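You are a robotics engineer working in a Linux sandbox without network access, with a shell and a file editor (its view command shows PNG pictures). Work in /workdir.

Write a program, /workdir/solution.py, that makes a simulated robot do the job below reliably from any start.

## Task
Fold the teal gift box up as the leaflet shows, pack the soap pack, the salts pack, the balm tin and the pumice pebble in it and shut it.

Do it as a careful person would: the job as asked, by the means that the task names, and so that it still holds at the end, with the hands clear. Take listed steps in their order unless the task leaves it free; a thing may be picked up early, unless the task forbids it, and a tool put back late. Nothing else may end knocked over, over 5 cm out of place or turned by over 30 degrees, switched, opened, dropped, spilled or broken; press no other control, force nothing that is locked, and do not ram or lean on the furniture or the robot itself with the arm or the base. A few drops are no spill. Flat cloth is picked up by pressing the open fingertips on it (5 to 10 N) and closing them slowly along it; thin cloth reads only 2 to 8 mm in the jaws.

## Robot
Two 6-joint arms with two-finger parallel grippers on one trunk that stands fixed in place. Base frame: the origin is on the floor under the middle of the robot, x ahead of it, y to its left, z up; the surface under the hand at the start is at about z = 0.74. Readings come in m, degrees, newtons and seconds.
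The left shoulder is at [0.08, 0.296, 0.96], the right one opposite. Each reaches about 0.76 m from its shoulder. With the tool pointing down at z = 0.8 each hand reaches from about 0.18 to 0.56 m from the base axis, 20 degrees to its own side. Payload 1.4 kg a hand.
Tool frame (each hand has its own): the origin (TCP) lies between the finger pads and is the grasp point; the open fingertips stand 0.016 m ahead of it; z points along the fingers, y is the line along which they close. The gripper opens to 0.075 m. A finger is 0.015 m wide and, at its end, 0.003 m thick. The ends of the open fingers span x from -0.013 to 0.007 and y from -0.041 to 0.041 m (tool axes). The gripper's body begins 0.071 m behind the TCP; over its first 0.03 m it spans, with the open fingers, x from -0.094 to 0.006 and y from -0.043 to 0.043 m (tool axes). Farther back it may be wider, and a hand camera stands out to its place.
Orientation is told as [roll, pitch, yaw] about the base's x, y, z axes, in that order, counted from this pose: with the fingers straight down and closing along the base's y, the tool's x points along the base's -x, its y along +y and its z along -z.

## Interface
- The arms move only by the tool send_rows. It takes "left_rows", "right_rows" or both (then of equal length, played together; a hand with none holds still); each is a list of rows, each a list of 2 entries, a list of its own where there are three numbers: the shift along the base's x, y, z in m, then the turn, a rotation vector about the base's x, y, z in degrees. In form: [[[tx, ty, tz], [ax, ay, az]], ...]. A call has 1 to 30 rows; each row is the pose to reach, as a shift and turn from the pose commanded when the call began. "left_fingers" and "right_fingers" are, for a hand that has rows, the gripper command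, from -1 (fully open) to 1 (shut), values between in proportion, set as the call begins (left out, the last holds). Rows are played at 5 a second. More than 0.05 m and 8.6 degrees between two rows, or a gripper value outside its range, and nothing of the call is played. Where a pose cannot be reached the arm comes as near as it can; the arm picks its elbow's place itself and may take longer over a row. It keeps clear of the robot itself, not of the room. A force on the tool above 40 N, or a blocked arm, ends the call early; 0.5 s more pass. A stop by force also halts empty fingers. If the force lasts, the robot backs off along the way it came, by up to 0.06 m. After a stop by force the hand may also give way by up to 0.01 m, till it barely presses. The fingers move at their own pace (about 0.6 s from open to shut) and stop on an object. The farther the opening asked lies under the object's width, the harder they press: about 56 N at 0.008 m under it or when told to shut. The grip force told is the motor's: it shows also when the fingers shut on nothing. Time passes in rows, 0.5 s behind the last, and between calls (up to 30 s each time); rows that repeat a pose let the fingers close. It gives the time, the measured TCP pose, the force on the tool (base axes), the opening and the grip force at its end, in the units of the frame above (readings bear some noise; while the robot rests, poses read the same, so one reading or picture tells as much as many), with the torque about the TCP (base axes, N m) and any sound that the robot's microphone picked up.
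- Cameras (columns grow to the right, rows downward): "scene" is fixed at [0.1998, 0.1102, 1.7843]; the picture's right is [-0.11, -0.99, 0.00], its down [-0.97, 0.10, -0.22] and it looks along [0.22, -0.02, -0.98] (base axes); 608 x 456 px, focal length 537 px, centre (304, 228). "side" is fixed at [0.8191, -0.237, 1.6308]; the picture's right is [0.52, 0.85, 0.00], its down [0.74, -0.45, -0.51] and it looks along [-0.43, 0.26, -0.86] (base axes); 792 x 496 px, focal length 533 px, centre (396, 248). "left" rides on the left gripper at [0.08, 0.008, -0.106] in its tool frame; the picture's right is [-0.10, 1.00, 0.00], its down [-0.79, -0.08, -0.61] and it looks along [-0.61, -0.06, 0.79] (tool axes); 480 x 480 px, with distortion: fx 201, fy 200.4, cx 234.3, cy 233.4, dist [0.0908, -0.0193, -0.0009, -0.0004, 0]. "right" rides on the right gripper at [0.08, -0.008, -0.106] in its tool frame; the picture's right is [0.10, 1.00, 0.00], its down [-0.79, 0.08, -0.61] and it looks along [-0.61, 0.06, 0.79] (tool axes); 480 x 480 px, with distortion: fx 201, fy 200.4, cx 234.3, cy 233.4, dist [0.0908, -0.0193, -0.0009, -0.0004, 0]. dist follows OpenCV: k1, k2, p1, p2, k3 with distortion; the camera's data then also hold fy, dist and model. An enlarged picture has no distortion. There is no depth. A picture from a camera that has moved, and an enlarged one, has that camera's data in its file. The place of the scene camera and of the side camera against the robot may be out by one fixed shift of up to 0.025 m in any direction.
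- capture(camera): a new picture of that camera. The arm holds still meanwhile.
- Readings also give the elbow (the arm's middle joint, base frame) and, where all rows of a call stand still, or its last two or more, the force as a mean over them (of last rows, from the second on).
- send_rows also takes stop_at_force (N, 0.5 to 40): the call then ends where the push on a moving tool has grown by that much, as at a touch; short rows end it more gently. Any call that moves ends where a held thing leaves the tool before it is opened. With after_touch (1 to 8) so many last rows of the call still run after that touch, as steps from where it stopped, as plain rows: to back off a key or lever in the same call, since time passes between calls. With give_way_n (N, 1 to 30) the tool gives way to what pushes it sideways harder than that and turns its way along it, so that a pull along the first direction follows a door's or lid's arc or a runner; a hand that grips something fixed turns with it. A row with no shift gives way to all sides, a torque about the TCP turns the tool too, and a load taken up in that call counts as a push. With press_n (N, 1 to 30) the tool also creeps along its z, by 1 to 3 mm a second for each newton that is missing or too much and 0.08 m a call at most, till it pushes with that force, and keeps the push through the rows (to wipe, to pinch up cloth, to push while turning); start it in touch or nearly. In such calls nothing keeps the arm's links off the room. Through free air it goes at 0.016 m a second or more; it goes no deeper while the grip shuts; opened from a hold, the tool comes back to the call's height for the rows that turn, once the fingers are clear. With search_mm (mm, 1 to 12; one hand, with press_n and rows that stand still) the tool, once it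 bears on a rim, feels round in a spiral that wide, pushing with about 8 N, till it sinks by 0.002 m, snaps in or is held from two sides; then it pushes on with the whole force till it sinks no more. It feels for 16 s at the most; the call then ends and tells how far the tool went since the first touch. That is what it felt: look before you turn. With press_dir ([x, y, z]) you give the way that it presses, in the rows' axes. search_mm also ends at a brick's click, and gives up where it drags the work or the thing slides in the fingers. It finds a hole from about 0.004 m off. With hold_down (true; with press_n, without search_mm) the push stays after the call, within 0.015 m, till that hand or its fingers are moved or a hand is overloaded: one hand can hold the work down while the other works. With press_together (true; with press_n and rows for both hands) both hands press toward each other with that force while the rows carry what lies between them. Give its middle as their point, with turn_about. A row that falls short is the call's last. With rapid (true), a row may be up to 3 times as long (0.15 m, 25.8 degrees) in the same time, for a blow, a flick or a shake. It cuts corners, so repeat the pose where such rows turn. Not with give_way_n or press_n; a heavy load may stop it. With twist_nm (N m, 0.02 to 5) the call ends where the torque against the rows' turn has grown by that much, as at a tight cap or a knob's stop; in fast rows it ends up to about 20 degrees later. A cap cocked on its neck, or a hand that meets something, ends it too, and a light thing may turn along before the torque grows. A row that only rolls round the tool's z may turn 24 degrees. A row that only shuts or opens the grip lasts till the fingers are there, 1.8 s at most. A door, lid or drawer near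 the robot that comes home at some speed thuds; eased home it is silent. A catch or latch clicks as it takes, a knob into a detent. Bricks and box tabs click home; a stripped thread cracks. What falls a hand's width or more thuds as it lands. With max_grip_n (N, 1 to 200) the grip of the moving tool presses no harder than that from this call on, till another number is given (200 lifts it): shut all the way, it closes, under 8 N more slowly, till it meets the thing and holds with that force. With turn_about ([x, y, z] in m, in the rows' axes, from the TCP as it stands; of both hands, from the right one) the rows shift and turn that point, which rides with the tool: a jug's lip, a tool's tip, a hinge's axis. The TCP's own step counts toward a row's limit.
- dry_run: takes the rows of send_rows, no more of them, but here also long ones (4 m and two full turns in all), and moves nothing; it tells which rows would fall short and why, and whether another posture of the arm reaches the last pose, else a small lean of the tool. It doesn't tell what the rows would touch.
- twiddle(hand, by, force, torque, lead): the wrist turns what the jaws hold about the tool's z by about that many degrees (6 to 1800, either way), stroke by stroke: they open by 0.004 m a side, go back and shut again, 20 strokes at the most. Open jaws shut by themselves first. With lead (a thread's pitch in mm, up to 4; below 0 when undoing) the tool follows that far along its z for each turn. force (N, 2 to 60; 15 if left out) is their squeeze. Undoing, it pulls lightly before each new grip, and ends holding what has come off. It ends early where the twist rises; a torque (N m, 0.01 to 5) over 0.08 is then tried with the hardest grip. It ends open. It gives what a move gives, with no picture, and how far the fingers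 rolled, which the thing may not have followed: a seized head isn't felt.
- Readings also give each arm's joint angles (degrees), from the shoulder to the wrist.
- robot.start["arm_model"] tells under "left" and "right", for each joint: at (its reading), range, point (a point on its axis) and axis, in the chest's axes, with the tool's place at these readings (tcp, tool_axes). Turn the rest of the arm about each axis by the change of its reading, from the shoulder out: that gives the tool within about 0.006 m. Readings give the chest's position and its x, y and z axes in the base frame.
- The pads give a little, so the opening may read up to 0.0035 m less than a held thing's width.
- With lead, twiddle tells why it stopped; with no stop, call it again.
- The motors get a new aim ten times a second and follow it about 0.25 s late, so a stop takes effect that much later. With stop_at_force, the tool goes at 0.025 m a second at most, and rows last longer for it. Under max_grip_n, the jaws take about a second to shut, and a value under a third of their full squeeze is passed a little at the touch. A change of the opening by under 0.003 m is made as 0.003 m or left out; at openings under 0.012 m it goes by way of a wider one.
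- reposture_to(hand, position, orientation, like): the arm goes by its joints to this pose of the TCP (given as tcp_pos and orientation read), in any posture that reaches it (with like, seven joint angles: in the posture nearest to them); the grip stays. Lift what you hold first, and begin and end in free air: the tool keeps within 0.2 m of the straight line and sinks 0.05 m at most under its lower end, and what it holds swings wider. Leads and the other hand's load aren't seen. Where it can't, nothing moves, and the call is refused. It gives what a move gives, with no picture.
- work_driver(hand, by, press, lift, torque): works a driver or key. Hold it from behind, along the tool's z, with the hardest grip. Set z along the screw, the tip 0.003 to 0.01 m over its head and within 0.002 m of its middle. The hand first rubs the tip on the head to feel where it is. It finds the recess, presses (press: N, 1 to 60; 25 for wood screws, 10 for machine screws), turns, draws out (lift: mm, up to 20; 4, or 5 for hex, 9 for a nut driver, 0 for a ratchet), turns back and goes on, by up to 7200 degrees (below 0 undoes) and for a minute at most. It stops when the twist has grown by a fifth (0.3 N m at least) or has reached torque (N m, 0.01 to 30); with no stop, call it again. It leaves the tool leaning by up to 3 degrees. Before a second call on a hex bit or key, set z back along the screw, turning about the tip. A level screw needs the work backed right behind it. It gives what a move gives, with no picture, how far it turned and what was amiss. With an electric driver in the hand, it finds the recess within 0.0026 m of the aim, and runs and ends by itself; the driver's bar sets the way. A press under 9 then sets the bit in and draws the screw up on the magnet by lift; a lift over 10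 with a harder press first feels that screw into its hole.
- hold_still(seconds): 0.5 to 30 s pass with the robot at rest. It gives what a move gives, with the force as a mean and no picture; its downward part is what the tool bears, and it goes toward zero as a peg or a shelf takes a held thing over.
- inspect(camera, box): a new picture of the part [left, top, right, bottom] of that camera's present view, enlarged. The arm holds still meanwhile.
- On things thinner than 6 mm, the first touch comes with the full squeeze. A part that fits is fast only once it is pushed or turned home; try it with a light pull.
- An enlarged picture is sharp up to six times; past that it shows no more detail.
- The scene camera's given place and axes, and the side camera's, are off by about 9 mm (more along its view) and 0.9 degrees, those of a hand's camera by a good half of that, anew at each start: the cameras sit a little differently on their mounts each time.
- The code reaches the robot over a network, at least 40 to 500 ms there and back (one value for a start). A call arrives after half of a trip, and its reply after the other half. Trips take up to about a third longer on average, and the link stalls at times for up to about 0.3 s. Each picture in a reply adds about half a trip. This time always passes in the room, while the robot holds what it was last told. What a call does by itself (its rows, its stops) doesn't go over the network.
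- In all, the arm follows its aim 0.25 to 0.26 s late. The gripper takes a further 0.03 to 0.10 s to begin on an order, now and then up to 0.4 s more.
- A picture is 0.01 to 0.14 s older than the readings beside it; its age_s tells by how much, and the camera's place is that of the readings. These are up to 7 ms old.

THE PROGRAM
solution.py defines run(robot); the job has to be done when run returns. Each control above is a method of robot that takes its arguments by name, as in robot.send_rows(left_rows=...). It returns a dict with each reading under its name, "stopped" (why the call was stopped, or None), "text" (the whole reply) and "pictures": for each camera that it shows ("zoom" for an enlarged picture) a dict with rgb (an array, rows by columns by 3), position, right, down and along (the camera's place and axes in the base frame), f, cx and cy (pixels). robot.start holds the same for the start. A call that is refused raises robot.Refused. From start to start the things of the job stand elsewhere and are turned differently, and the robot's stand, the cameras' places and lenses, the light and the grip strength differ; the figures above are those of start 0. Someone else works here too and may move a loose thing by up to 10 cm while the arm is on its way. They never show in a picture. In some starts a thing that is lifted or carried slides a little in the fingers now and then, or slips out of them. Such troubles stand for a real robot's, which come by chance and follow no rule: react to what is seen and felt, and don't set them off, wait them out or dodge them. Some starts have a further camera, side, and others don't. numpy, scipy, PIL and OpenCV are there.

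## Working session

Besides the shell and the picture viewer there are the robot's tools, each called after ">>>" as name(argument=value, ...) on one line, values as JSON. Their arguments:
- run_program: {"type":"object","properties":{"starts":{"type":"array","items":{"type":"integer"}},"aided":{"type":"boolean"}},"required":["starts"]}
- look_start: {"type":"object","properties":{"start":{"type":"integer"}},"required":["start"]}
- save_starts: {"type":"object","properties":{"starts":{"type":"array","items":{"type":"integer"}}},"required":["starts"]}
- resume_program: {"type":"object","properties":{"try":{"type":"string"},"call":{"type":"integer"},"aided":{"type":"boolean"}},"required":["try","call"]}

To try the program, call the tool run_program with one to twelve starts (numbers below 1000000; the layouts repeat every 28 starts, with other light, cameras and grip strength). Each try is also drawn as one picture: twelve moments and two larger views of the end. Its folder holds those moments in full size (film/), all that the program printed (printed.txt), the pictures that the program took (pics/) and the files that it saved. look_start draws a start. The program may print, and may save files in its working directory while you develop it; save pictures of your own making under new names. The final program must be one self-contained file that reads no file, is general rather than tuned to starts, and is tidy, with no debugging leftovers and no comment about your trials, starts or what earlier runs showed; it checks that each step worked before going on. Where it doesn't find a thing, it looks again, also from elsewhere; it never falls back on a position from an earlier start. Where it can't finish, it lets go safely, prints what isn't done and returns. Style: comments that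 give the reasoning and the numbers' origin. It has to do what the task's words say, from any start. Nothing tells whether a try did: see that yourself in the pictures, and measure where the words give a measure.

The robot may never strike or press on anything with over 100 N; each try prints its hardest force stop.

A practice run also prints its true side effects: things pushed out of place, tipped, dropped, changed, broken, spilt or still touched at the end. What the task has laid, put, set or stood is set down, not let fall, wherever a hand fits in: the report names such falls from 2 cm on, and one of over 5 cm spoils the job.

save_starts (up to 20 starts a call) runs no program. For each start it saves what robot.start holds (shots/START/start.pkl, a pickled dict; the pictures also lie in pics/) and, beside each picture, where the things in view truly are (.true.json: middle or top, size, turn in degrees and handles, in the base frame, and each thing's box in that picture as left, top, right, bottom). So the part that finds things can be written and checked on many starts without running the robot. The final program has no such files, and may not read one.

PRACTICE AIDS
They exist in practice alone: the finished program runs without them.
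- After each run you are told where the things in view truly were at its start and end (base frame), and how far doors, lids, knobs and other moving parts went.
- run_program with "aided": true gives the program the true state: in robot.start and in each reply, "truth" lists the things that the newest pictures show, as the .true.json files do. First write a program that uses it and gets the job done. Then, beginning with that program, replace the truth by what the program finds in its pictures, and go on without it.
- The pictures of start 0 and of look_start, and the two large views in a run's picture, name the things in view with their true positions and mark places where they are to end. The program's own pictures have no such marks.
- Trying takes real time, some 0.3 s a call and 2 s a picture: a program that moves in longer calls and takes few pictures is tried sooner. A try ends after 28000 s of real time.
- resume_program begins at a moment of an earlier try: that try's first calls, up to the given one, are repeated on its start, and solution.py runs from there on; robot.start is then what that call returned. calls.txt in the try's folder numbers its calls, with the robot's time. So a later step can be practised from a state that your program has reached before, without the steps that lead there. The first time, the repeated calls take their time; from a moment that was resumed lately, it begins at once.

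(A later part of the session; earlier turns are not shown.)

```bash
cd /workdir && sed -n 420,790p src/p3.py
```

```text
                    flap.straddle(0, OPEN, inside=inside, above=2, pace=0.2), width=OPEN)
            self.go(arm, flap.straddle(0, 10, inside=2, above=2, pace=0.1), width=10, squeeze=10, wait=3)
            self.go(arm, flap.by_faces(90, pace=0.08), wait=1)
            tip(flap, "up")  #D
            if arm.width < 20:
                self.go(arm, flap.by_faces(90), width=0, wait=1)
            tip(flap, "grasp")  #D
            if 1 < arm.width < 4:
                return
            flap.steep = min(flap.angle + 4, 34)
            self.let_go(flap)
        raise GiveUp(f"the {flap.name} slips out of the jaws")

    def let_go(self, flap, *moved):
        self.go(flap.arm, raised(flap.arm.pose, 0), width=OPEN, wait=1)
        self.go(flap.arm, raised(flap.by_faces(90), 45))
        there = self.look(flap.arm, 8, [*moved, shapes(flap.name, range(0, 125, 3))])
        note("free B%s" % berr())  #D
        return there

    def fold_flap(self, name, most, dwell=False):
        """Fold a flap well past upright, so that it springs back to about there."""
        self.start_flap(name)
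        for _ in range(3):
            flap = self.suit(lambda box: self.plan_fold(name, box, most), most - 7, name)
            self.park(self.motion.other(flap.arm))
            self.seize(flap)
            # Past 135 degrees a side's ears meet the walls and must bend back, which takes some pressing.
            self.go(flap.arm, *[flap.by_faces(angle, np.interp(angle, (130, 145), (2, 12)), 0.15)
                                for angle in np.linspace(90, 90 + flap.last, 10)], wait=2)
            if dwell:
                self.dwell()
            tip(flap, "over")  #D
            self.go(flap.arm, *[flap.by_faces(angle) for angle in np.linspace(90 + flap.last, 90, 5)])
            self.let_go(flap)
            if flap.angle > 0.53 * most - 8 * (not dwell):
                return flap
        raise GiveUp(f"the {name} does not stay up")

    def flatten(self, name, most):
        """Fold a flap nearly flat, farther than a hand can turn it: the inner tip pins the card just beyond the
        flap's reach, and the outer tip closes over it, rising only as it nears the crease."""
        self.fold_flap(name, 124)
        flap = self.suit(lambda box: self.plan_flap(name, box), 42, name)
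        arm, inside = flap.arm, flap.length + 2
        self.park(self.motion.other(arm))
        for extra in (0, 3, 6):
            self.hover(flap)
            start = flap.straddle(6, OPEN, 12, inside)
            self.go(arm, raised(start, 55), raised(start, 10), raised(start, 0, 0.15), start, width=OPEN)
            left = max(180 - most - extra, 3)
            for width, rock in ((56, 18), (40, 28), (inside * sin(left) / sin(left + 22), 22)):
                self.go(arm, flap.straddle(rock, width, 12, inside), width=width, squeeze=20, wait=3)
                tip(flap, "flat")  #D
            self.dwell()
            self.go(arm, raised(arm.goal, 0), raised(arm.goal, 65, 0.4))
            self.go(arm, arm.goal, width=OPEN)
            self.look(arm, 5, [shapes(name, range(50, 130, 3))])
            note("flattened B%s" % berr())  #D
            if flap.angle > 0.58 * most - 8:
                return
        if flap.angle < 80:
            raise GiveUp(f"the {name} does not stay folded")

    # --------------------------------------------------------------------------------------------- ears

    def plan_hold(self, arm, box, work, spots, rocks):
        """Where to press on the box, clear of the poses in which the other hand will work: (room, spot, axes)."""
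        other = self.motion.other(arm)
        others = np.vstack([other.balls(other.solve(pose), 40) for pose in work])
        others, obstacles, plans = others[others[:, 3] > 10], self.obstacles(box), []
        for spot, yaw, lean, rock in itertools.product(spots, range(0, 360, 30), (0, -12, 15, 28), rocks):
            axes = turn(EX * rock) @ turn(heading(yaw + 90) * lean) @ tool_axes(-EZ, heading(yaw))
            pose = box.pose(vec(*spot, CARD + 1), axes)
            room = min(self.room(arm, pressing(pose, 12), 0, obstacles, others), 25)
            if room > 0:
                room = min(room, arm.comfort([raised(pose, 60)]))
            plans.append((room - 0.05 * abs(lean), vec(*spot, CARD + 1), axes))
        return max(plans, key=lambda plan: plan[0])

    def hold(self, arm, work, spots, rocks=(0,)):
        """Pin the box to the table with a hand's closed fingertips."""
        room, spot, axes = self.plan_hold(arm, self.box, work, spots, rocks)
        note("hold %s %s z%s x%s %.0f" % (arm.name, spot[:2], axes[:, 2], axes[:, 0], room), room < 5 or VERBOSE)  #D
        self.park(self.motion.other(arm))
        self.approach(arm, lambda: raised(self.box.pose(spot, axes), 50), 0)
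        pose = self.box.pose(spot, axes)
        self.go(arm, raised(pose, 10), raised(pose, 0, 0.15), pressing(pose, 12))

    def ear_pose(self, box, name, angle, facing, lean, upright=True):
        """An ear between the pads, from above, with its side so far short of upright that it clears the floor."""
        panel = PANELS[name]
        up = PANELS[panel.parent].out
        held = box.copy({panel.parent: 88 if "far" in name else 85, name: angle})
        grip = panel.crease + up * 6 + panel.out * (37 + 7 * facing)  # the pads must not reach over the hinge
        pose = held.on(name, grip, turn(EZ * lean) @ tool_axes(-up, panel.out * facing))
        return pose if upright else pose._replace(p=box.on(name, grip, DOWN).p)

    def plan_ear(self, name, box, most):
        """The arm and grip with which the wrist can roll an ear farthest."""
        plans, obstacles = [], self.obstacles(box, [name]) - [0, 0, 0, 8]  # the fingers may brush the side
        nearer = self.left if "front" in name else self.right
        for arm, facing, lean in itertools.product(self.arms, (1, -1), (0, 15, -15, 30, -30)):
            def free(angle, above=0):
                pose = self.ear_pose(box, name, angle, facing, lean, not above)
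                return self.room(arm, raised(pose, above), CARD, obstacles) > 1

            top = max(itertools.takewhile(free, np.linspace(box[name], most, 16) if free(box[name], 35) else []), default=0)
            plans.append((top + 3 * (arm is nearer) - abs(lean) / 3, (top, arm, facing, lean)))
        return max(plans, key=lambda plan: plan[0])

    def turn_ear(self, name, most):
        """Fold an ear in and over to the given angle, from which it springs back to a little over half of it."""
        reached, side = 0, PANELS[name].parent
        for _ in range(5):
            top, arm, *grip = self.suit(lambda box: self.plan_ear(name, box, most), min(reached + 90, most - 9), name)
            helper, first = self.motion.other(arm), self.box[name]
            note("ear %s %s %s top %.0f" % (name, arm.name, grip, top))  #D
            G["top"] = top  #D

            def poses(*ends):
                return [self.ear_pose(self.box, name, angle, *grip) for angle in np.linspace(*ends, 2 + int(np.ptp(ends) / 11))]

            def over(height, pace=0.7):
                return raised(self.ear_pose(self.box, name, self.box[name], *grip, False), height, pace)

            stiff = first < 15  # till its crease has given, the ear would turn the whole box along
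            if stiff:
                spots = itertools.product((-60, 0, 60), (115, 170) if helper is self.left else (-220, -275))
                self.hold(helper, poses(first, 40)[::2], spots)
            else:
                self.park(helper)
            self.approach(arm, lambda: over(35), 44)
            self.go(arm, over(25), over(0, 0.25))
            self.go(arm, poses(self.box[name], top)[0], width=0, wait=3)
            where(arm, "grip")  #D
            if stiff and 1 < arm.width < 4:
                first = 40
                self.go(arm, *poses(self.box[name], first))
                self.park(helper)
            if 1 < arm.width < 4:
                self.go(arm, *poses(first, top), wait=2)
                if top > most - 14:
                    self.dwell()
                where(arm, "over")  #D
                self.go(arm, *poses(top, 0.6 * top + 5))
            self.go(arm, raised(arm.pose, 0), width=30, wait=1)
            self.go(arm, raised(arm.goal, 45))
            self.look(arm, 8, [shapes(name, range(0, 125, 4)), shapes(side, range(62, 96, 3))])
            note("ear B%s" % berr())  #D
            if self.box[name] > 0.55 * top - 12:
                reached = top
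            if reached > most - 14:
                return
        raise GiveUp(f"the {name} does not stay folded in")

    # -------------------------------------------------------------------------------------------- front

    def roll_front(self):
        arm = self.left
        self.start_flap("inner wall")
        flap = Flap(self.box, "inner wall", arm, -15, -1, 0)
        spots, rocks = list(itertools.product((-20, 0, 20), (-20, 0, 15))), (25, 35, 45)

        def lifted(angle, box=self.box):
            return flap.by_faces(90 - 0.8 * angle, box=box.copy({"front wall": angle}), pace=0.4)

        def finger(y, z, width, pace=0.3, box=self.box):
            return box.pose(vec(-5, y + width / 2, z), flap.axes(0), pace=pace)

        def plan(box):
            work = [lifted(0, box), lifted(88, box), finger(60, 40, 40, box=box)]
            return min(arm.comfort(work), self.plan_hold(self.right, box, work, spots, rocks)[0]), work

        self.hold(self.right, self.suit(plan, 4, "front wall"), spots, rocks)
        self.seize(flap)
        self.go(arm, *[lifted(angle)._replace(load=vec(0, 0, 4 * (angle < 20), 0, 0, 0)) for angle in np.linspace(0, 88, 9)], wait=2)
        where(arm, "front up")  #D
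        self.go(arm, *[lifted(angle) for angle in (70, 55)], flap.by_faces(45, box=self.box.copy({"front wall": 45})))
        self.go(arm, raised(arm.pose, 0), width=42, wait=1)
        self.go(arm, finger(110, 105, 42, 0.7), finger(160, 105, 42, 0.7))
        self.look(arm, 3, [[{"front wall": a, "inner wall": b} for a in range(0, 70, 6) for b in range(24, 80, 8)]])
        where(arm, "rest")  #D
        self.go(arm, finger(160, 60, 42, 0.7), finger(135, 62, 42), finger(115, 73, 42), finger(90, 80, 42), finger(64, 66, 42), finger(62, 48, 42))
        where(arm, "swept"); snap((0, 70, 30), 300)  #D
        self.go(arm, finger(64, 36, 30), width=30, wait=1)
        where(arm, "r1")  #D
        self.go(arm, finger(75, 26, 18), width=18, wait=1)
        where(arm, "r2"); snap((0, 70, 30), 300)  #D
        self.go(arm, finger(83, 22, 10), width=0, wait=2)
        where(arm, "r3")  #D
        self.go(arm, pressing(finger(83, 20, 10), 15), wait=2)
        where(arm, "r4"); snap((0, 70, 30), 300)  #D
        self.go(arm, raised(arm.pose, 0))
        self.go(arm, raised(arm.goal, 0), width=40, wait=1)
        self.go(arm, raised(arm.goal, 70))
        where(arm, "r5"); snap((0, 70, 30), 300)  #D

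    # ---------------------------------------------------------------------------------------------- lid

    def lift_lid(self, top, rock):
        """Swing back wall and lid up as one by the lid flap, while the left hand pins the box, and lower them again:
        the wall can't stay up before the lid is shut."""
        def way(box):
            return [flap.by_faces(90 + (rock - top) * part, box=box.copy({"back wall": top * part, "lid": 0}))
                    for part in np.linspace(0, 1, 12)]

        def plan(box):
            work = way(box)[::-5]
            return min(self.right.comfort(work), self.plan_hold(self.left, box, work, spots, rocks)[0]), work

        self.start_flap("lid flap")
        flap = Flap(self.box, "lid flap", self.right, 30, 1, 28)  # only a leaning wrist gets that high
        spots, rocks = list(itertools.product((-30, 0, 30), (-20, 0))), (0, -15, -30)
        self.hold(self.left, self.suit(plan, 2, "lid"), spots, rocks)
        self.seize(flap)
        self.go(self.right, *way(self.box), wait=5)
        where(self.right, "lifted"); snap((0, -100, 80), 500)  #D
        self.go(self.right, *way(self.box)[::-1], wait=2)
        self.let_go(flap, shapes("back wall", range(0, 40, 2)))
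        self.release(self.left)

    def shut(self):
        arm = self.right

        def axes(box, lean):
            return box.axes @ turn(EX * lean) @ tool_axes(-EZ, -EX)

        def ramp(angle, box=self.box):
            """The lid's end lies on the back of the leaning fingers, 25 mm from their tips."""
            end = box.copy({"back wall": angle, "lid": 0}).on("lid", vec(0, -314, 0), DOWN).p
            lean = np.interp(angle, (20, 90), (55, 42))
            return Pose(end + axes(box, lean) @ vec(0, -8, 25), axes(box, lean), pace=0.45)

        def touch(wall, lid, along, lean, box=self.box):
            """The fingertips on the lid's outside, so far from its crease."""
            tips = box.copy({"back wall": wall, "lid": lid}).on("lid", vec(0, -139.5 - along, -1), DOWN).p
            return Pose(tips, axes(box, lean), pace=0.25)

        def wall(above, box=self.box):
            return box.pose(vec(0, 88, 30 + above), tool_axes(-EZ, -EX), pace=0.3)

        def plan(box):
            work = [ramp(6, box), ramp(60, box), ramp(90, box), touch(90, 28, 150, 35, box), touch(90, 90, 160, 15, box)]
            return min(arm.comfort(work), self.left.comfort([wall(0, box), wall(50, box)])), None

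        self.suit(plan, 3, "lid")
        self.park(arm)
        self.approach(self.left, lambda: wall(45), 36)
        self.go(self.left, wall(25), wall(0))
        self.go(self.left, wall(0), width=0, squeeze=30, wait=3)
        self.go(self.left, pressing(wall(0), 5))
        where(self.left, "pinched")  #D
        behind = self.box.axes @ vec(0, -35, 0)
        self.approach(arm, lambda: Pose(ramp(6).p + behind + EZ * 60, ramp(6).R), 0)
        self.go(arm, ramp(6)._replace(p=ramp(6).p + behind + EZ, pace=0.3), *map(ramp, range(6, 91, 7)))
        where(arm, "up"); snap((0, -50, 80), 500)  #D
        self.go(arm, *[touch(90, lid, 150, 42 - lid / 4) for lid in (7, 14, 21, 28)])
        where(arm, "broken"); snap((0, -50, 80), 500)  #D
        self.go(self.left, wall(0))
        self.go(self.left, wall(0), width=30, wait=1)
        self.go(self.left, wall(35), wall(35)._replace(p=wall(35).p - 2 * behind, pace=0.7))
        self.park(self.left)
        self.go(arm, touch(90, 28, 85, 35), *[touch(96, lid, 85, 42 - lid / 4) for lid in range(28, 62, 8)])
        where(arm, "wings"); snap((0, 0, 50), 400)  #D
        self.go(arm, *[touch(96, lid, 85, 42 - lid / 4) for lid in (66, 74, 82)])
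        where(arm, "flap"); snap((0, 0, 50), 400)  #D
        self.go(arm, touch(90, 90, 160, 15), pressing(touch(90, 90, 160, 15), 20), wait=3)
        where(arm, "home"); snap((0, 0, 50), 400)  #D
        self.stand_clear()
        self.dwell()
        where(arm, "end"); snap((0, 0, 50), 400)  #D

    # ------------------------------------------------------------------------------------------ packing

    def grip(self, place, yaw, lean):
        """A thing between the pads, with the fingertips 5 mm above what it lies on."""
        axes = turn(EZ * yaw) @ turn(EY * lean) @ tool_axes(-EZ, EX)
        return Pose(place + EZ * 12 + axes @ vec(4, 0, 7), axes)

    def plan_pack(self, name, thing, arms):
        """Which arm takes a thing across its width, and which way round it sets it down: (room, plan)."""
        plans, spot = [], self.box.to_base(vec(*SPOTS[name], CARD))
        obstacles = self.obstacles(self.box, [name])
        turns = range(0, 360, 30 if name == "balm tin" else 180)
        for arm, lean in itertools.product(arms, (0, 15, 30, 42)):
            def best(place, yaws, width):
                rooms = [min(self.room(arm, self.grip(place, yaw, lean), width, obstacles) + 5,
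                             arm.comfort([raised(self.grip(place, yaw, lean), 75)])) for yaw in yaws]
                return max(rooms), yaws[np.argmax(rooms)]

            here, take = best(thing.place, [thing.yaw + each for each in turns], OPEN)
            there, put = best(spot, [self.box.numbers[2] + each for each in (0, 180)], THINGS[name][1] + 10)
            plans.append((min(here, there, 8) - 0.1 * lean - 0.002 * norm(thing.place - arm.base), (arm, lean, take, put)))
        return max(plans, key=lambda plan: plan[0])

    def pick(self, name, thing):
        """Take a thing, after finding it again from above: it may have been moved. Gives the plan, or None."""
        arms = self.arms
        for _ in range(4):
            arm, lean, yaw, put = self.plan_pack(name, thing, arms)[1]
            arms = [arm]
            self.travel(arm, raised(self.grip(thing.place, yaw, lean), 85))
            view = self.sight.take(arm.name)
            arm.trim()
            self.sight.update([view])
            before, thing = thing, find_things(view, thing.place[:2], (150, 150), 1.5, thing.place[2] > TABLE).get(name)
            keep([view], self); seen({name: thing} if thing else {})  #D
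            if thing is None:
                return None
            if name != "balm tin":
                yaw += (thing.yaw - before.yaw + 90) % 180 - 90
            pose = self.grip(thing.place, yaw, lean)
            if norm(thing.place - before.place) < 25:
                self.go(arm, raised(pose, 60), raised(pose, 25, 0.4), raised(pose, 0, 0.2))
                self.go(arm, pose, width=0, squeeze=GENTLE, wait=6)
                where(arm, "took")  #D
                return arm, lean, put
        return None

    def pack(self, name, thing):
        """Move a thing to its spot in the box, as low as what lies between allows. False if it didn't get there."""
        def held():
            return abs(arm.width - THINGS[name][1]) < 9

        plan = self.pick(name, thing)
        if plan is None:
            return False
        arm, lean, yaw = plan
        put = self.grip(self.box.to_base(vec(*SPOTS[name], CARD)), yaw, lean)
        obstacles, start = self.obstacles(self.box, [name]), arm.goal
        poses = []
        for part in np.linspace(0, 1, 16):
            axes = arm.chain(arm.solve(start) * (1 - part) + arm.solve(put) * part)[0].R  # the way round that the wrist can go
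            place = start.p + (put.p - start.p) * part
            near = obstacles[norm(obstacles[:, :2] - place[:2]) < 85]
            top = max((near[:, 2] + near[:, 3]).max(initial=0), TABLE)
            poses.append(Pose(vec(*place[:2], top + 18), self.grip(place, atan2(axes[1, 0], axes[0, 0]), lean).R))
        done = held() and self.go(arm, *poses, wait=1) and held()
        where(arm, "brought")  #D
        if done:
            self.look(None, 2)
            put = self.grip(self.box.to_base(vec(*SPOTS[name], CARD)), yaw, lean)
            self.go(arm, raised(put, 52, 0.3), raised(put, 15, 0.3), raised(put, -2, 0.12), wait=1)
            done = held()
            where(arm, "put")  #D
        self.go(arm, raised(arm.pose, 0), width=min(max(arm.width, THINGS[name][1]) + 10, OPEN), wait=2)
        self.go(arm, raised(arm.goal, 30, 0.3), raised(arm.goal, 60))
        return done

    def pack_all(self):
        packed = set()
        for _ in range(12):
            self.survey()
            packed -= set(self.things)
            if len(packed) == len(THINGS):
                return
            if not self.things:
                break
            name = max(self.things, key=lambda name: self.plan_pack(name, self.things[name], self.arms)[0])
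            note("pack %s %s" % (name, self.plan_pack(name, self.things[name], self.arms)[0]))  #D
            if self.pack(name, self.things[name]):
                packed.add(name)
                G.setdefault("packed", set()).add(name)  #D
        raise GiveUp("not packed: " + ", ".join(sorted(set(THINGS) - packed)))
```

```bash
cd /workdir && cat src/p2.py
```

```text
# --------------------------------------------------------------------------------------------- the blank

class Panel:
    """A stiff piece of the blank: its outline when flat, and the crease by which it hangs on its parent."""

    def __init__(self, parent, crease, out, outline):
        self.parent = parent
        self.crease, self.out = vec(*crease, CARD / 2), vec(*out, 0)
        self.axis = cross(self.out, EZ)  # folding up turns about this
        corners = np.array([vec(*corner, CARD / 2) for corner in outline])
        if cross(corners, np.roll(corners, -1, 0))[:, 2].sum() < 0:
            corners = corners[::-1]
        sides = np.roll(corners, -1, 0) - corners
        self.corners, self.normals = corners, unit(cross(sides, EZ))
        self.length = ((corners - self.crease) @ self.out).max()
        # Points every 7 mm along the outline, with the way out of the panel at each.
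        counts = (norm(sides) / 7).astype(int) + 1
        self.ring = np.vstack([a + d * (np.arange(n)[:, None] / n) for a, d, n in zip(corners, sides, counts)])
        self.edge = (self.ring + np.roll(self.ring, -1, 0)) / 2
        self.edge_out = np.repeat(self.normals, counts, 0)

    def covers(self, points, margin=0.0):
        return (points @ self.normals.T - (self.corners * self.normals).sum(1)).max(-1) < margin


def make_panels():
    """The blank's pattern, measured in enlarged pictures. Parents come before their children."""
    def strip(y0, x0, y1, x1):
        return [(-x0, y0), (x0, y0), (x1, y1), (-x1, y1)]

    panels = {"floor": Panel(None, (0, 0), (0, 1), strip(-91.5, 101.5, 91.5, 101.5))}
    for name, parent, y0, x0, y1, x1 in (("front wall", "floor", 91.5, 103.5, 139.5, 103.5),
                                         ("wall top", "front wall", 139.5, 99, 146.5, 99),
                                         ("inner wall", "wall top", 146.5, 99, 191, 96),
                                         ("back wall", "floor", -91.5, 102, -139.5, 102),
                                         ("lid", "back wall", -139.5, 97, -312.6, 97),
                                         ("lid flap", "lid", -312.6, 91.3, -352.4, 79.6)):
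        panels[name] = Panel(parent, (0, y0), (0, np.sign(y0)), strip(y0, x0, y1, x1))
    for end, s in (("far", 1), ("near", -1)):
        for name, parent, crease, out, outline in (
                ("side", "floor", (101.5, 0), (s, 0), [(101.5, -88.2), (149.5, -88.2), (149.5, 88.2), (101.5, 88.2)]),
                ("front ear", end + " side", (126, 88.2), (0, 1),
                 [(105, 88.2), (148, 88.2), (148, 128), (137.5, 146.8), (105, 146.8)]),
                ("back ear", end + " side", (126, -88.2), (0, -1),
                 [(105, -88.2), (148, -88.2), (148, -124), (137.5, -142.7), (105, -142.7)]),
                ("wing", "lid", (97, -240), (s, 0),
                 [(97, -145.5), (108, -149), (124, -167), (136.3, -190), (136.3, -291), (97, -305.5)])):
            panels[f"{end} {name}"] = Panel(parent, (s * crease[0], crease[1]), out, [(s * x, y) for x, y in outline])
    for name, panel in panels.items():
        # Only cut edges show well: leave out the creases, and the stretches where the tabs stand out.
        keep = np.ones(len(panel.edge), bool)
        for other_name, other in panels.items():
            if other.parent == name or panel.parent == other_name:
                keep &= ~other.covers(panel.edge + panel.edge_out)
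        keep &= (panel.edge[:, 1] < 190) | (np.abs(np.abs(panel.edge[:, 0]) - 56) > 19)
        panel.edge, panel.edge_out = panel.edge[keep], panel.edge_out[keep]
    return panels


PANELS = make_panels()
CREASES = list(PANELS)[1:]


def lineage(name):
    """The creases that move a panel."""
    return [] if name == "floor" else [name] + lineage(PANELS[name].parent)


class Box:
    """The box's place (x, y, yaw) and crease angles, as a view on a vector of numbers."""

    SIZE = 3 + len(CREASES)

    def __init__(self, numbers):
        self.numbers = numbers

    def __getitem__(self, crease):
        return self.numbers[3 + CREASES.index(crease)]

    def __setitem__(self, crease, angle):
        self.numbers[3 + CREASES.index(crease)] = angle

    @property
    def origin(self):
        return vec(*self.numbers[:2], TABLE)

    @property
    def axes(self):
        return turn(EZ * self.numbers[2])

    def to_base(self, points):
        return points @ self.axes.T + self.origin

    def from_base(self, points):
        return (points - self.origin) @ self.axes

    def pose(self, p, axes, force=np.zeros(3), at=None, torque=np.zeros(3), pace=0.7):
        """A waypoint given in the box frame; the force acts at the point `at`, else between the fingertips."""
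        torque = torque if at is None else torque + cross(at - p, force) / 1000
        return Pose(self.to_base(p), self.axes @ axes, np.r_[self.axes @ force, self.axes @ torque], pace)

    def copy(self, shape=(), place=None):
        """This box with some creases at other angles, or at another place."""
        box = Box(np.r_[self.numbers[:3] if place is None else place, self.numbers[3:]])
        for name in shape:
            box[name] = shape[name]
        return box

    def on(self, name, p, axes):
        """A pose that rides on a panel, given in the flat pattern."""
        fold, shift = self.frames()[name]
        return Pose(fold @ p + shift, fold @ axes)

    def frames(self):
        """For each panel, the turn and shift that take its flat pattern into the base frame."""
        frames = {"floor": (self.axes, self.origin)}
        for name in CREASES:
            panel = PANELS[name]
            axes, shift = frames[panel.parent]
            fold = turn(panel.axis * self[name])
            frames[name] = axes @ fold, shift + axes @ (panel.crease - fold @ panel.crease)
        return frames

    def outlines(self, names=PANELS):
        frames = self.frames()
        return np.vstack([PANELS[name].ring[::2] @ frames[name][0].T + frames[name][1] for name in names])

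    def balls(self, names=PANELS):
        """The outlines of some panels where they stand above the table."""
        points = self.outlines(names)
        points = np.vstack([points[points[:, 2] > TABLE + 8], [0, 0, 0]])  # never empty
        return np.column_stack([points, np.full(len(points), CARD)])

    def edges(self, eye, names=PANELS):
        """Points where a face that is seen from the eye ends in a cut edge: places, directions, ways out, panels."""
        frames = self.frames()
        parts = []
        for name in names:
            panel, (axes, shift) = PANELS[name], frames[name]
            points, out = panel.edge @ axes.T + shift, panel.edge_out @ axes.T
            points = points + np.sign((eye - points) @ axes[:, 2:]) * axes[:, 2] * CARD / 2
            parts.append((points, cross(out, axes[:, 2]), out, np.full(len(points), name, object)))
        points, along, out, owner = map(np.concatenate, zip(*parts))
        seen = np.ones(len(points), bool)
        for name, (axes, shift) in frames.items():
            a, b = (points - shift) @ axes, (eye - shift) @ axes
            part = (CARD / 2 - a[:, 2]) / (b[2] - a[:, 2] + 1e-9)
            hidden = (part > 0) & (part < 1) & PANELS[name].covers(a + (b - a) * part[:, None], 1.0)
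            seen &= ~hidden | (owner == name)
        return points[seen], along[seen], out[seen], owner[seen]


# ------------------------------------------------------------------------------------------------- sight

def sample(image, pixels):
    flat = pixels.reshape(-1, pixels.shape[-2], 2).astype(np.float32)
    values = cv2.remap(image, flat, None, cv2.INTER_LINEAR, borderMode=cv2.BORDER_REPLICATE)
    return values.reshape(pixels.shape[:-1] + image.shape[2:])


class View:
    """A picture with its camera's lens and pose."""

    def __init__(self, camera, picture):
        self.camera = camera
        self.rgb = picture["rgb"].astype(np.float32)
        self.focal = vec(picture["f"], picture.get("fy") or picture["f"])
        self.centre = vec(picture["cx"], picture["cy"]) - 0.5
        self.dist = np.zeros(5) if picture.get("dist") is None else picture["dist"]
        self.eye = self.told_eye = vec(*picture["position"]) * 1000
        self.axes = self.told_axes = turn(turn_of(np.column_stack([picture[k] for k in ("right", "down", "along")])))
        red, green, blue = np.moveaxis(self.rgb, -1, 0)
        self.teal = cv2.GaussianBlur((green + blue) / 2 - red, (0, 0), 0.7)
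        # Whatever the shade: +1 on the card, -1 on the wooden table, about 0 on black, grey and white.
        self.vote = np.clip(self.teal / (self.rgb.mean(-1) + 25) * 4, -1, 1)
        self.free = np.ones(self.teal.shape, np.uint8)  # pixels that no arm hides

    def project(self, points):
        local = (points - self.eye) @ self.axes
        xy = local[..., :2] / np.maximum(local[..., 2:], 1.0)
        x, y = xy[..., :1], xy[..., 1:]
        k1, k2, p1, p2 = self.dist[:4]
        r2 = np.minimum(x * x + y * y, 3.5)  # the lens model holds only a little beyond the picture's corners
        skew = np.clip(2 * (p1 * y + p2 * x), -0.1, 0.1)
        return (xy * (1 + k1 * r2 + k2 * r2 * r2 + skew) + r2 * vec(p2, p1)) * self.focal + self.centre

    def hide(self, balls):
        """Mark what lies behind some balls, with a margin for the roughness of that model."""
        self.free[:] = 1
        rays = unit(balls[:, :3] - self.eye)
        u = unit(cross(rays, self.axes[:, 1]))
        angles = np.arange(0, 360, 30)[:, None, None]
        rings = balls[:, :3] + (balls[:, 3:] * 1.2 + 3) * (u * cos(angles) + cross(rays, u) * sin(angles))
        ahead = ((rings - self.eye) @ self.axes[:, 2]).min(0) > 5
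        for ring in np.moveaxis(self.project(rings[:, ahead]), 1, 0):
            cv2.fillConvexPoly(self.free, ring.astype(np.int32), 0)

    def shows(self, pixels):
        inside = ((pixels > 5) & (pixels < vec(*self.free.shape[::-1]) - 6)).all(-1)
        return inside & (sample(self.free, pixels) > 0)

    def silhouette(self, box):
        mask = np.zeros(self.free.shape, np.uint8)
        for name, (axes, shift) in box.frames().items():
            pixels = self.project(PANELS[name].ring @ axes.T + shift)
            cv2.fillPoly(mask, [np.clip(pixels * 8, -1e5, 1e5).astype(np.int32)], 1, shift=3)
        return mask

    def edges(self, box, names=PANELS):
        """The cut edges in this picture: points, panels, pixels and the unit step across the edge."""
        points, along, out, owner = box.edges(self.eye, names)
        pixels = self.project(points)
        across = unit((self.project(points + along) - pixels)[:, ::-1] * [1, -1])
        across *= np.sign(((self.project(points + out) - pixels) * across).sum(1))[:, None]
        shown = self.shows(pixels) if len(points) else np.zeros(0, bool)
        return points[shown], owner[shown], pixels[shown], across[shown]

    def drops(self, pixels, across, reach, wide=False):
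        """How far along each step the teal ends, and how clearly (0 to 1). Wide: it must not begin again."""
        steps = np.arange(-reach - 4, reach + 4.1, 0.5)
        line = pixels[:, None] + across[:, None] * steps[:, None]
        teal, vote = sample(self.teal, line), sample(self.vote, line)
        fall = teal[:, 5:-9] - teal[:, 9:-5]
        before, here, after = fall[:, :-2], fall[:, 1:-1], fall[:, 2:]
        good = (here >= before) & (here > after) & (vote[:, 3:-13] > 0.6) & self.shows(line)[:, 8:-8]
        if wide:
            good &= vote[:, 16:] < 0.4
        clear = np.where(good, here / np.maximum(teal[:, 3:-13], 25), 0)
        rows = np.arange(len(pixels))
        best = rows, (np.minimum(clear, 0.6) * (1 - 0.5 * np.abs(steps[8:-8]) / reach)).argmax(1)
        peak = 0.25 * (before - after)[best] / np.minimum((before - 2 * here + after)[best], -1e-6)
        return steps[8:-8][best[1]] + np.clip(peak, -0.5, 0.5), np.clip(clear[best] / 0.5, 0, 1)


class Sight:
    """Keeps one estimate of the box, of the arms' joint offsets and of the cameras' errors (a Kalman filter).

    The blank lies on a table of known height and its pattern is known, so each picture of it also calibrates
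    the camera that took it, and with a hand camera the place of the fingertips against the card.
    """

    # After the box's numbers: for each camera its arm's six joint offsets, if it has one, its shift and its turn.
    PARTS = {"left": slice(17, 29), "right": slice(29, 41), "scene": slice(41, 47)}
    APEX = vec(5.0, 39.8, 0.0)  # the fingertip's corner that stands out in the hand camera's picture

    def __init__(self, robot, arms):
        self.robot, self.arms = robot, {arm.name: arm for arm in arms}
        self.state = np.zeros(47)
        self.box = Box(self.state[:Box.SIZE])
        for arm in arms:
            arm.offset, arm.shift, _ = np.split(self.state[self.PARTS[arm.name]], [6, 9])
        hand = [1.0, 1.5, 1.5, 2.5, 2.5, 2.5, 4, 4, 4, 0.4, 0.4, 0.4]
        self.postures = {arm.name: arm.joints for arm in arms}  # at each arm's last picture
        self.cov = np.diag(vec(50, 50, 20, *[0.1] * len(CREASES), *hand, *hand, 12, 12, 15, 0.6, 0.6, 0.6) ** 2)
        self.bent = set()  # creases that have been worked on, and may creep or sag
        self.mounts = {}
        for arm in arms:
            view, pose = View(arm.name, robot.start["pictures"][arm.name]), arm.pose
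            self.mounts[arm.name] = (view.eye - pose.p) @ pose.R, pose.R.T @ view.axes
        self.told_mounts = dict(self.mounts)
        self.scene = View("scene", robot.start["pictures"]["scene"])

    def take(self, camera, around=None):
        """A new picture; of the scene camera, enlarged to the given points if there are any."""
        if around is None:
            view = View(camera, self.robot.capture(camera=camera)["pictures"][camera])
        else:
            self.place(self.scene)
            pixels, size = self.scene.project(around), self.scene.free.shape[::-1]
            corners = np.r_[np.clip(pixels.min(0) - 20, 0, vec(*size) - 40), np.clip(pixels.max(0) + 20, 40, size)]
            view = View(camera, self.robot.inspect(camera=camera, box=corners.astype(int).tolist())["pictures"]["zoom"])
        if camera in self.arms:  # the arm may have settled further since its last readings
            arm, (eye, axes) = self.arms[camera], self.told_mounts[camera]
            arm.joints = arm.solve(Pose(view.eye - view.axes @ axes.T @ eye + arm.shift, view.axes @ axes.T))
        self.place(view)
        view.hide(np.vstack([arm.present_balls() for arm in self.arms.values()]))
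        return view

    def place(self, view):
        """Put a view's camera where the estimate has it. Gives the (axis, point) of each number that turns it."""
        error = self.state[self.PARTS[view.camera]]
        shifts = [(axis, None) for axis in np.eye(3)]
        if view.camera == "scene":
            view.eye, view.axes = view.told_eye + error[:3], turn(error[3:]) @ view.told_axes
            return shifts + [(axis, view.eye) for axis in np.eye(3)]
        arm, (eye, axes) = self.arms[view.camera], self.mounts[view.camera]
        pose, joint_axes, joint_points = arm.chain(arm.joints + arm.offset)
        tool = pose.R @ turn(error[9:])
        view.eye, view.axes = pose.p + tool @ eye, tool @ axes
        return list(zip(joint_axes, joint_points)) + shifts + [(axis, pose.p) for axis in pose.R.T]

    def find_mount(self, view):
        """Find a hand camera's place on its hand from the two open fingertips, dark against table or card."""
        view.eye, view.axes = told, axes = self.told_mounts[view.camera]
        green = cv2.GaussianBlur(view.rgb[..., 1], (0, 0), 0.8)
        apexes = np.array([self.APEX, self.APEX * [1, -1, 1]])
        pixels = view.project(apexes)
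        down = unit((pixels[0] - pixels[1])[::-1] * [-1, 1])
        # The tip's outline in pixels from its apex, outward and downward, traced in the pictures.
        outline = np.array([(-5.0, 12), (-4.5, 8.5), (-3.7, 5), (-2.5, 1.8), (-1, 0.2), (1, 0.2), (2.7, 2), (4.7, 5),
                            (7, 8.5), (9.5, 12)])
        normals = unit(np.gradient(outline, axis=0)[:, ::-1] * [1, -1])
        shifts = np.stack(np.meshgrid(*[np.arange(-28, 28.1, 0.33)] * 2), -1).reshape(-1, 1, 2)
        found = []
        for pixel, opposite in (pixels, pixels[::-1]):
            frame = np.array([unit(pixel - opposite), down])
            outside, inside = (sample(green, pixel + shifts + (outline + side * normals) @ frame) for side in (1, -1))
            contrast = np.sqrt(np.maximum(outside - inside, 0)).mean(1) ** 2
            if contrast.max() < 20:
                return False
            found.append(pixel + shifts[contrast.argmax(), 0])

        def miss(eye):
            view.eye = eye
            return np.r_[(view.project(apexes) - found).ravel(), (eye - told) * 0.02]

        fit = least_squares(miss, told)
        if np.abs(fit.fun[:4]).max() > 2.5:
            return False
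        self.mounts[view.camera] = fit.x, axes
        return True

    def loosen(self, shift, creases=(), by=0.0):
        """Allow for the box having slid by about so many mm, and for some creases having turned."""
        spread = np.zeros(len(self.state))
        spread[:3] = shift, shift, shift / 3
        for name in creases:
            spread[3 + CREASES.index(name)] = by
        self.cov += np.diag(spread ** 2)

    def slopes(self, view, points, owner, pixels, across):
        """How many pixels each edge point moves across its edge for one unit of each number of the estimate."""
        pull = np.stack([((view.project(points + step) - pixels) * across).sum(1) for step in np.eye(3)], 1)

        def slope(axis, point):
            return pull @ axis if point is None else np.radians((pull * cross(axis, points - point)).sum(1))

        slopes = np.zeros((len(points), len(self.state)))
        slopes[:, :3] = np.column_stack([slope(EX, None), slope(EY, None), slope(EZ, self.box.origin)])
        frames = self.box.frames()
        for i, name in enumerate(CREASES):
            panel, (axes, shift) = PANELS[name], frames[name]
            carried = np.isin(owner, [other for other in PANELS if name in lineage(other)])
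            slopes[:, 3 + i] = carried * slope(axes @ panel.axis, axes @ panel.crease + shift)
        slopes[:, self.PARTS[view.camera]] = -np.column_stack([slope(*screw) for screw in self.place(view)])
        return slopes, norm(pull)

    def measure(self, view, reach, names):
        """For the model's edge points in a picture: miss in pixels, clearness, slopes and pixels per mm."""
        self.place(view)
        points, owner, pixels, across = view.edges(self.box, names)
        wide = reach > 6  # from far off, only the outer silhouette can be told from its neighbours
        if wide and len(points):
            outer = sample(view.silhouette(self.box), pixels + 6 * across) == 0
            points, owner, pixels, across = points[outer], owner[outer], pixels[outer], across[outer]
        if len(points) < 8:
            return np.zeros(0), np.zeros(0), np.zeros((0, len(self.state))), np.zeros(0)
        return *view.drops(pixels, across, reach, wide), *self.slopes(view, points, owner, pixels, across)

    def fit(self, views, prior, reaches, names=PANELS):
        """Draw the model's edges onto the pictures'. Gives the new covariance and the part of them that match."""
        known = np.linalg.inv(self.cov)
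        for reach in reaches:
            miss, clear, slopes, scale = map(np.concatenate, zip(*[self.measure(view, reach, names) for view in views]))
            # Neighbouring points err alike, so each counts as no better than 1 pixel and 1 mm.
            weight = (clear > 0.3) * clear / (1 + scale ** 2 + (reach / 6) ** 2)
            step = np.zeros(len(self.state))
            for tolerance in (reach, reach / 2, reach / 4, reach / 4):
                trust = weight / (1 + ((miss - slopes @ step) / tolerance) ** 2) ** 2
                cov = np.linalg.inv(known + slopes.T @ (slopes * trust[:, None]))
                step = cov @ (slopes.T @ (trust * miss) + known @ (prior - self.state))
            self.state += step
        for view in views:
            self.place(view)
        return cov, ((clear > 0.3) & (np.abs(miss - slopes @ step) < 1 + scale)).sum() / (len(miss) + 10)

    def agreement(self, view, box, names):
        """How well some panels lie on the picture's cut edges, and the whole silhouette on its teal."""
        points, _, pixels, across = view.edges(box, names)
        score = 0.0
        if len(points):
            miss, clear = view.drops(pixels, across, 3)
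            score = (clear * (1 - (miss / 4) ** 2) - 0.35).sum()
        pixels_per_mm = view.focal[0] / norm(view.eye - box.to_base(PANELS[names[0]].crease))
        mask = view.silhouette(box) & view.free
        return score + cv2.mean(view.vote - 0.3, mask)[0] * cv2.countNonZero(mask) / (80 * pixels_per_mm ** 2)

    def update(self, views, slid=0.3, moved=()):
        """Take in pictures of one moment. `moved` holds, for each part that was worked on, the shapes to try.

        False, and nothing changed, if the model doesn't fit.
        """
        saved = self.state.copy(), self.cov.copy()
        worked = [name for shapes in moved for name in shapes[0]]
        self.bent.update(worked, [name for name in CREASES if "ear" in name and PANELS[name].parent in worked])
        self.loosen(slid, self.bent, 2)
        self.loosen(0, worked, 8)
        for view in views:
            if view.camera in self.arms:  # an arm's errors change with its posture
                joints, errors = self.arms[view.camera].joints, np.arange(9) + self.PARTS[view.camera].start
                change = 0.2 + min(np.abs(joints - self.postures[view.camera]).max() / 40, 1)
                self.cov[errors, errors] += change * vec(*[0.25] * 6, 1.5, 1.5, 1.5) ** 2
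                self.postures[view.camera] = joints
        prior = self.state.copy()
        still = [name for name in PANELS if not set(lineage(name)) & set(worked)]
        self.fit(views, prior, (40, 28, 18, 10, 5), still)
        for shapes in moved:
            names = [name for name in PANELS if set(lineage(name)) & set(shapes[0])]

            def score(shape):
                for name, angle in shape.items():
                    self.box[name] = Box(prior)[name] = angle
                return sum(self.agreement(view, self.box, names) for view in views)

            score(max(shapes, key=score))
        self.cov, matched = self.fit(views, prior, (5, 4, 3))
        self.matched = matched  #D
        if matched < 0.45:
            self.state[:], self.cov = saved
            for view in views:
                self.place(view)
        return matched >= 0.45

    def search(self, view, yaws):
        """Find the box anywhere in a whole scene picture, by sliding its silhouette over the teal."""
        votes = cv2.copyMakeBorder((view.vote - 0.3) * view.free, *[100] * 4, cv2.BORDER_CONSTANT)
        for trials in (yaws, np.arange(-6, 7, 2)):
            results = []
            for yaw in self.state[2] + trials:
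                box = Box(np.r_[self.state[:2], yaw, self.state[3:Box.SIZE]])
                mask = view.silhouette(box)
                u, v, width, height = cv2.boundingRect(mask)
                match = cv2.matchTemplate(votes, mask[v:v + height, u:u + width].astype(np.float32), cv2.TM_CCORR)
                _, score, _, corner = cv2.minMaxLoc(match)
                results.append((score, yaw, *(view.project(box.origin) + corner - (u + 100, v + 100))))
            _, yaw, *pixel = max(results)
            place = least_squares(lambda xy: view.project(vec(*xy, TABLE)) - pixel, self.state[:2]).x
            self.state[:3] = *place, (yaw + 180) % 360 - 180

    def table_edge(self, view):
        """The x of the table's near edge, which runs along y: where wood begins. None if it doesn't show."""
        xs, ys = np.arange(150.0, 380), np.arange(-450.0, 450, 4)
        pixels = view.project(np.stack(np.broadcast_arrays(xs, ys[:, None], TABLE), -1))
        bare = view.shows(pixels) & (sample(cv2.dilate(view.silhouette(self.box), np.ones((9, 9))), pixels) == 0)
        wood = -sample(view.teal, pixels)
        bare = bare[:, 6:] & bare[:, :-6]
        rise = ((wood[:, 6:] - wood[:, :-6]) * bare).sum(0) / (bare.sum(0) + 10)
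        return xs[3 + rise.argmax()] if rise.max() > 6 else None



# The things to pack: length and width as they lie.
THINGS = {"soap pack": (75, 50), "pumice pebble": (74, 44), "salts pack": (70, 46), "balm tin": (52, 52)}
THING_HEIGHT = 22.0
Sighting = namedtuple("Sighting", "misfit place yaw")


def find_things(view, middle, reach, step, boxed=False):
    """The things that show within (x, y) reach of a point: patches of their size that are neither wood nor card.

    The picture is first redrawn on a grid with this step, at the height of the things' tops.
    """
    def distance(mask):
        return cv2.distanceTransform(mask.astype(np.uint8), cv2.DIST_L2, 5) * step

    level = TABLE + CARD * boxed
    xs, ys = (np.arange(c - r, c + r, step) for c, r in zip(middle, reach))
    pixels = view.project(np.stack(np.broadcast_arrays(xs, ys[:, None], level + THING_HEIGHT - 2), -1))
    shown, vote = view.shows(pixels), sample(view.vote, pixels)
    rgb = cv2.GaussianBlur(sample(view.rgb, pixels), (0, 0), 1.5 / step)
    # Colours are taken against those of the wood nearby, which cancels the camera's cast.
    usual = np.median(view.rgb[view.vote <= max(-0.35, np.percentile(view.vote, 3))], 0)
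    wood = np.where((shown & (vote < -0.3))[..., None], rgb, usual)
    wood = cv2.medianBlur(wood.astype(np.uint8), int(130 / step) | 1) + 10.0
    red, green, blue = np.moveaxis(np.log((rgb + 10) / wood), -1, 0)
    strength = np.clip(np.log(wood[..., 0] / wood[..., 2]), 0.2, 0.4)
    red, blue = (red - green) / strength, (blue - green) / strength
    card = distance(distance(vote > 0.8) < 3) < 6
    strange = (blue + np.abs(red) > 0.36) & ~card | ~shown  # shadows are less blue than wood, and don't count
    core = 15.0  # patches are thinned by this much, which parts those that touch
    count, labels = cv2.connectedComponents((distance(strange) > core).astype(np.uint8))
    found = {}
    for label in range(1, count):
        away = distance(labels != label) - core
        patch, around = (away < 4) & strange, (away > 8) & (away < 18)
        points = np.argwhere(patch)[:, ::-1] * step + (xs[0], ys[0])
        axes = np.linalg.eigh(np.cov(points.T))[1][:, ::-1]
        size = np.ptp(points @ axes, axis=0) + step
        if size[0] < 64:  # glare can take the tin's red away, so it is told by its size
            name = "balm tin"
        elif ((red + blue > 0.65) & (blue > red))[patch].mean() > 0.2:
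            name = "salts pack"
        else:  # the soap is evenly lighter than the wood, the pebble speckled
            name = "soap pack" if np.percentile(green[patch], 35) > 0.02 else "pumice pebble"
        excess = size - THINGS[name]  # a thing's sides add to its patch
        clear = shown[patch].mean() > 0.97 and (card if boxed else ~strange & (vote < -0.2))[around].mean() > 0.45
        sighting = Sighting(np.abs(excess - 3).max(), vec(*points.mean(0), level), atan2(axes[1, 0], axes[0, 0]))
        if clear and -11 < excess.min() and excess.max() < 26 and sighting.misfit <= found.get(name, sighting).misfit:
            found[name] = sighting
    return found
```

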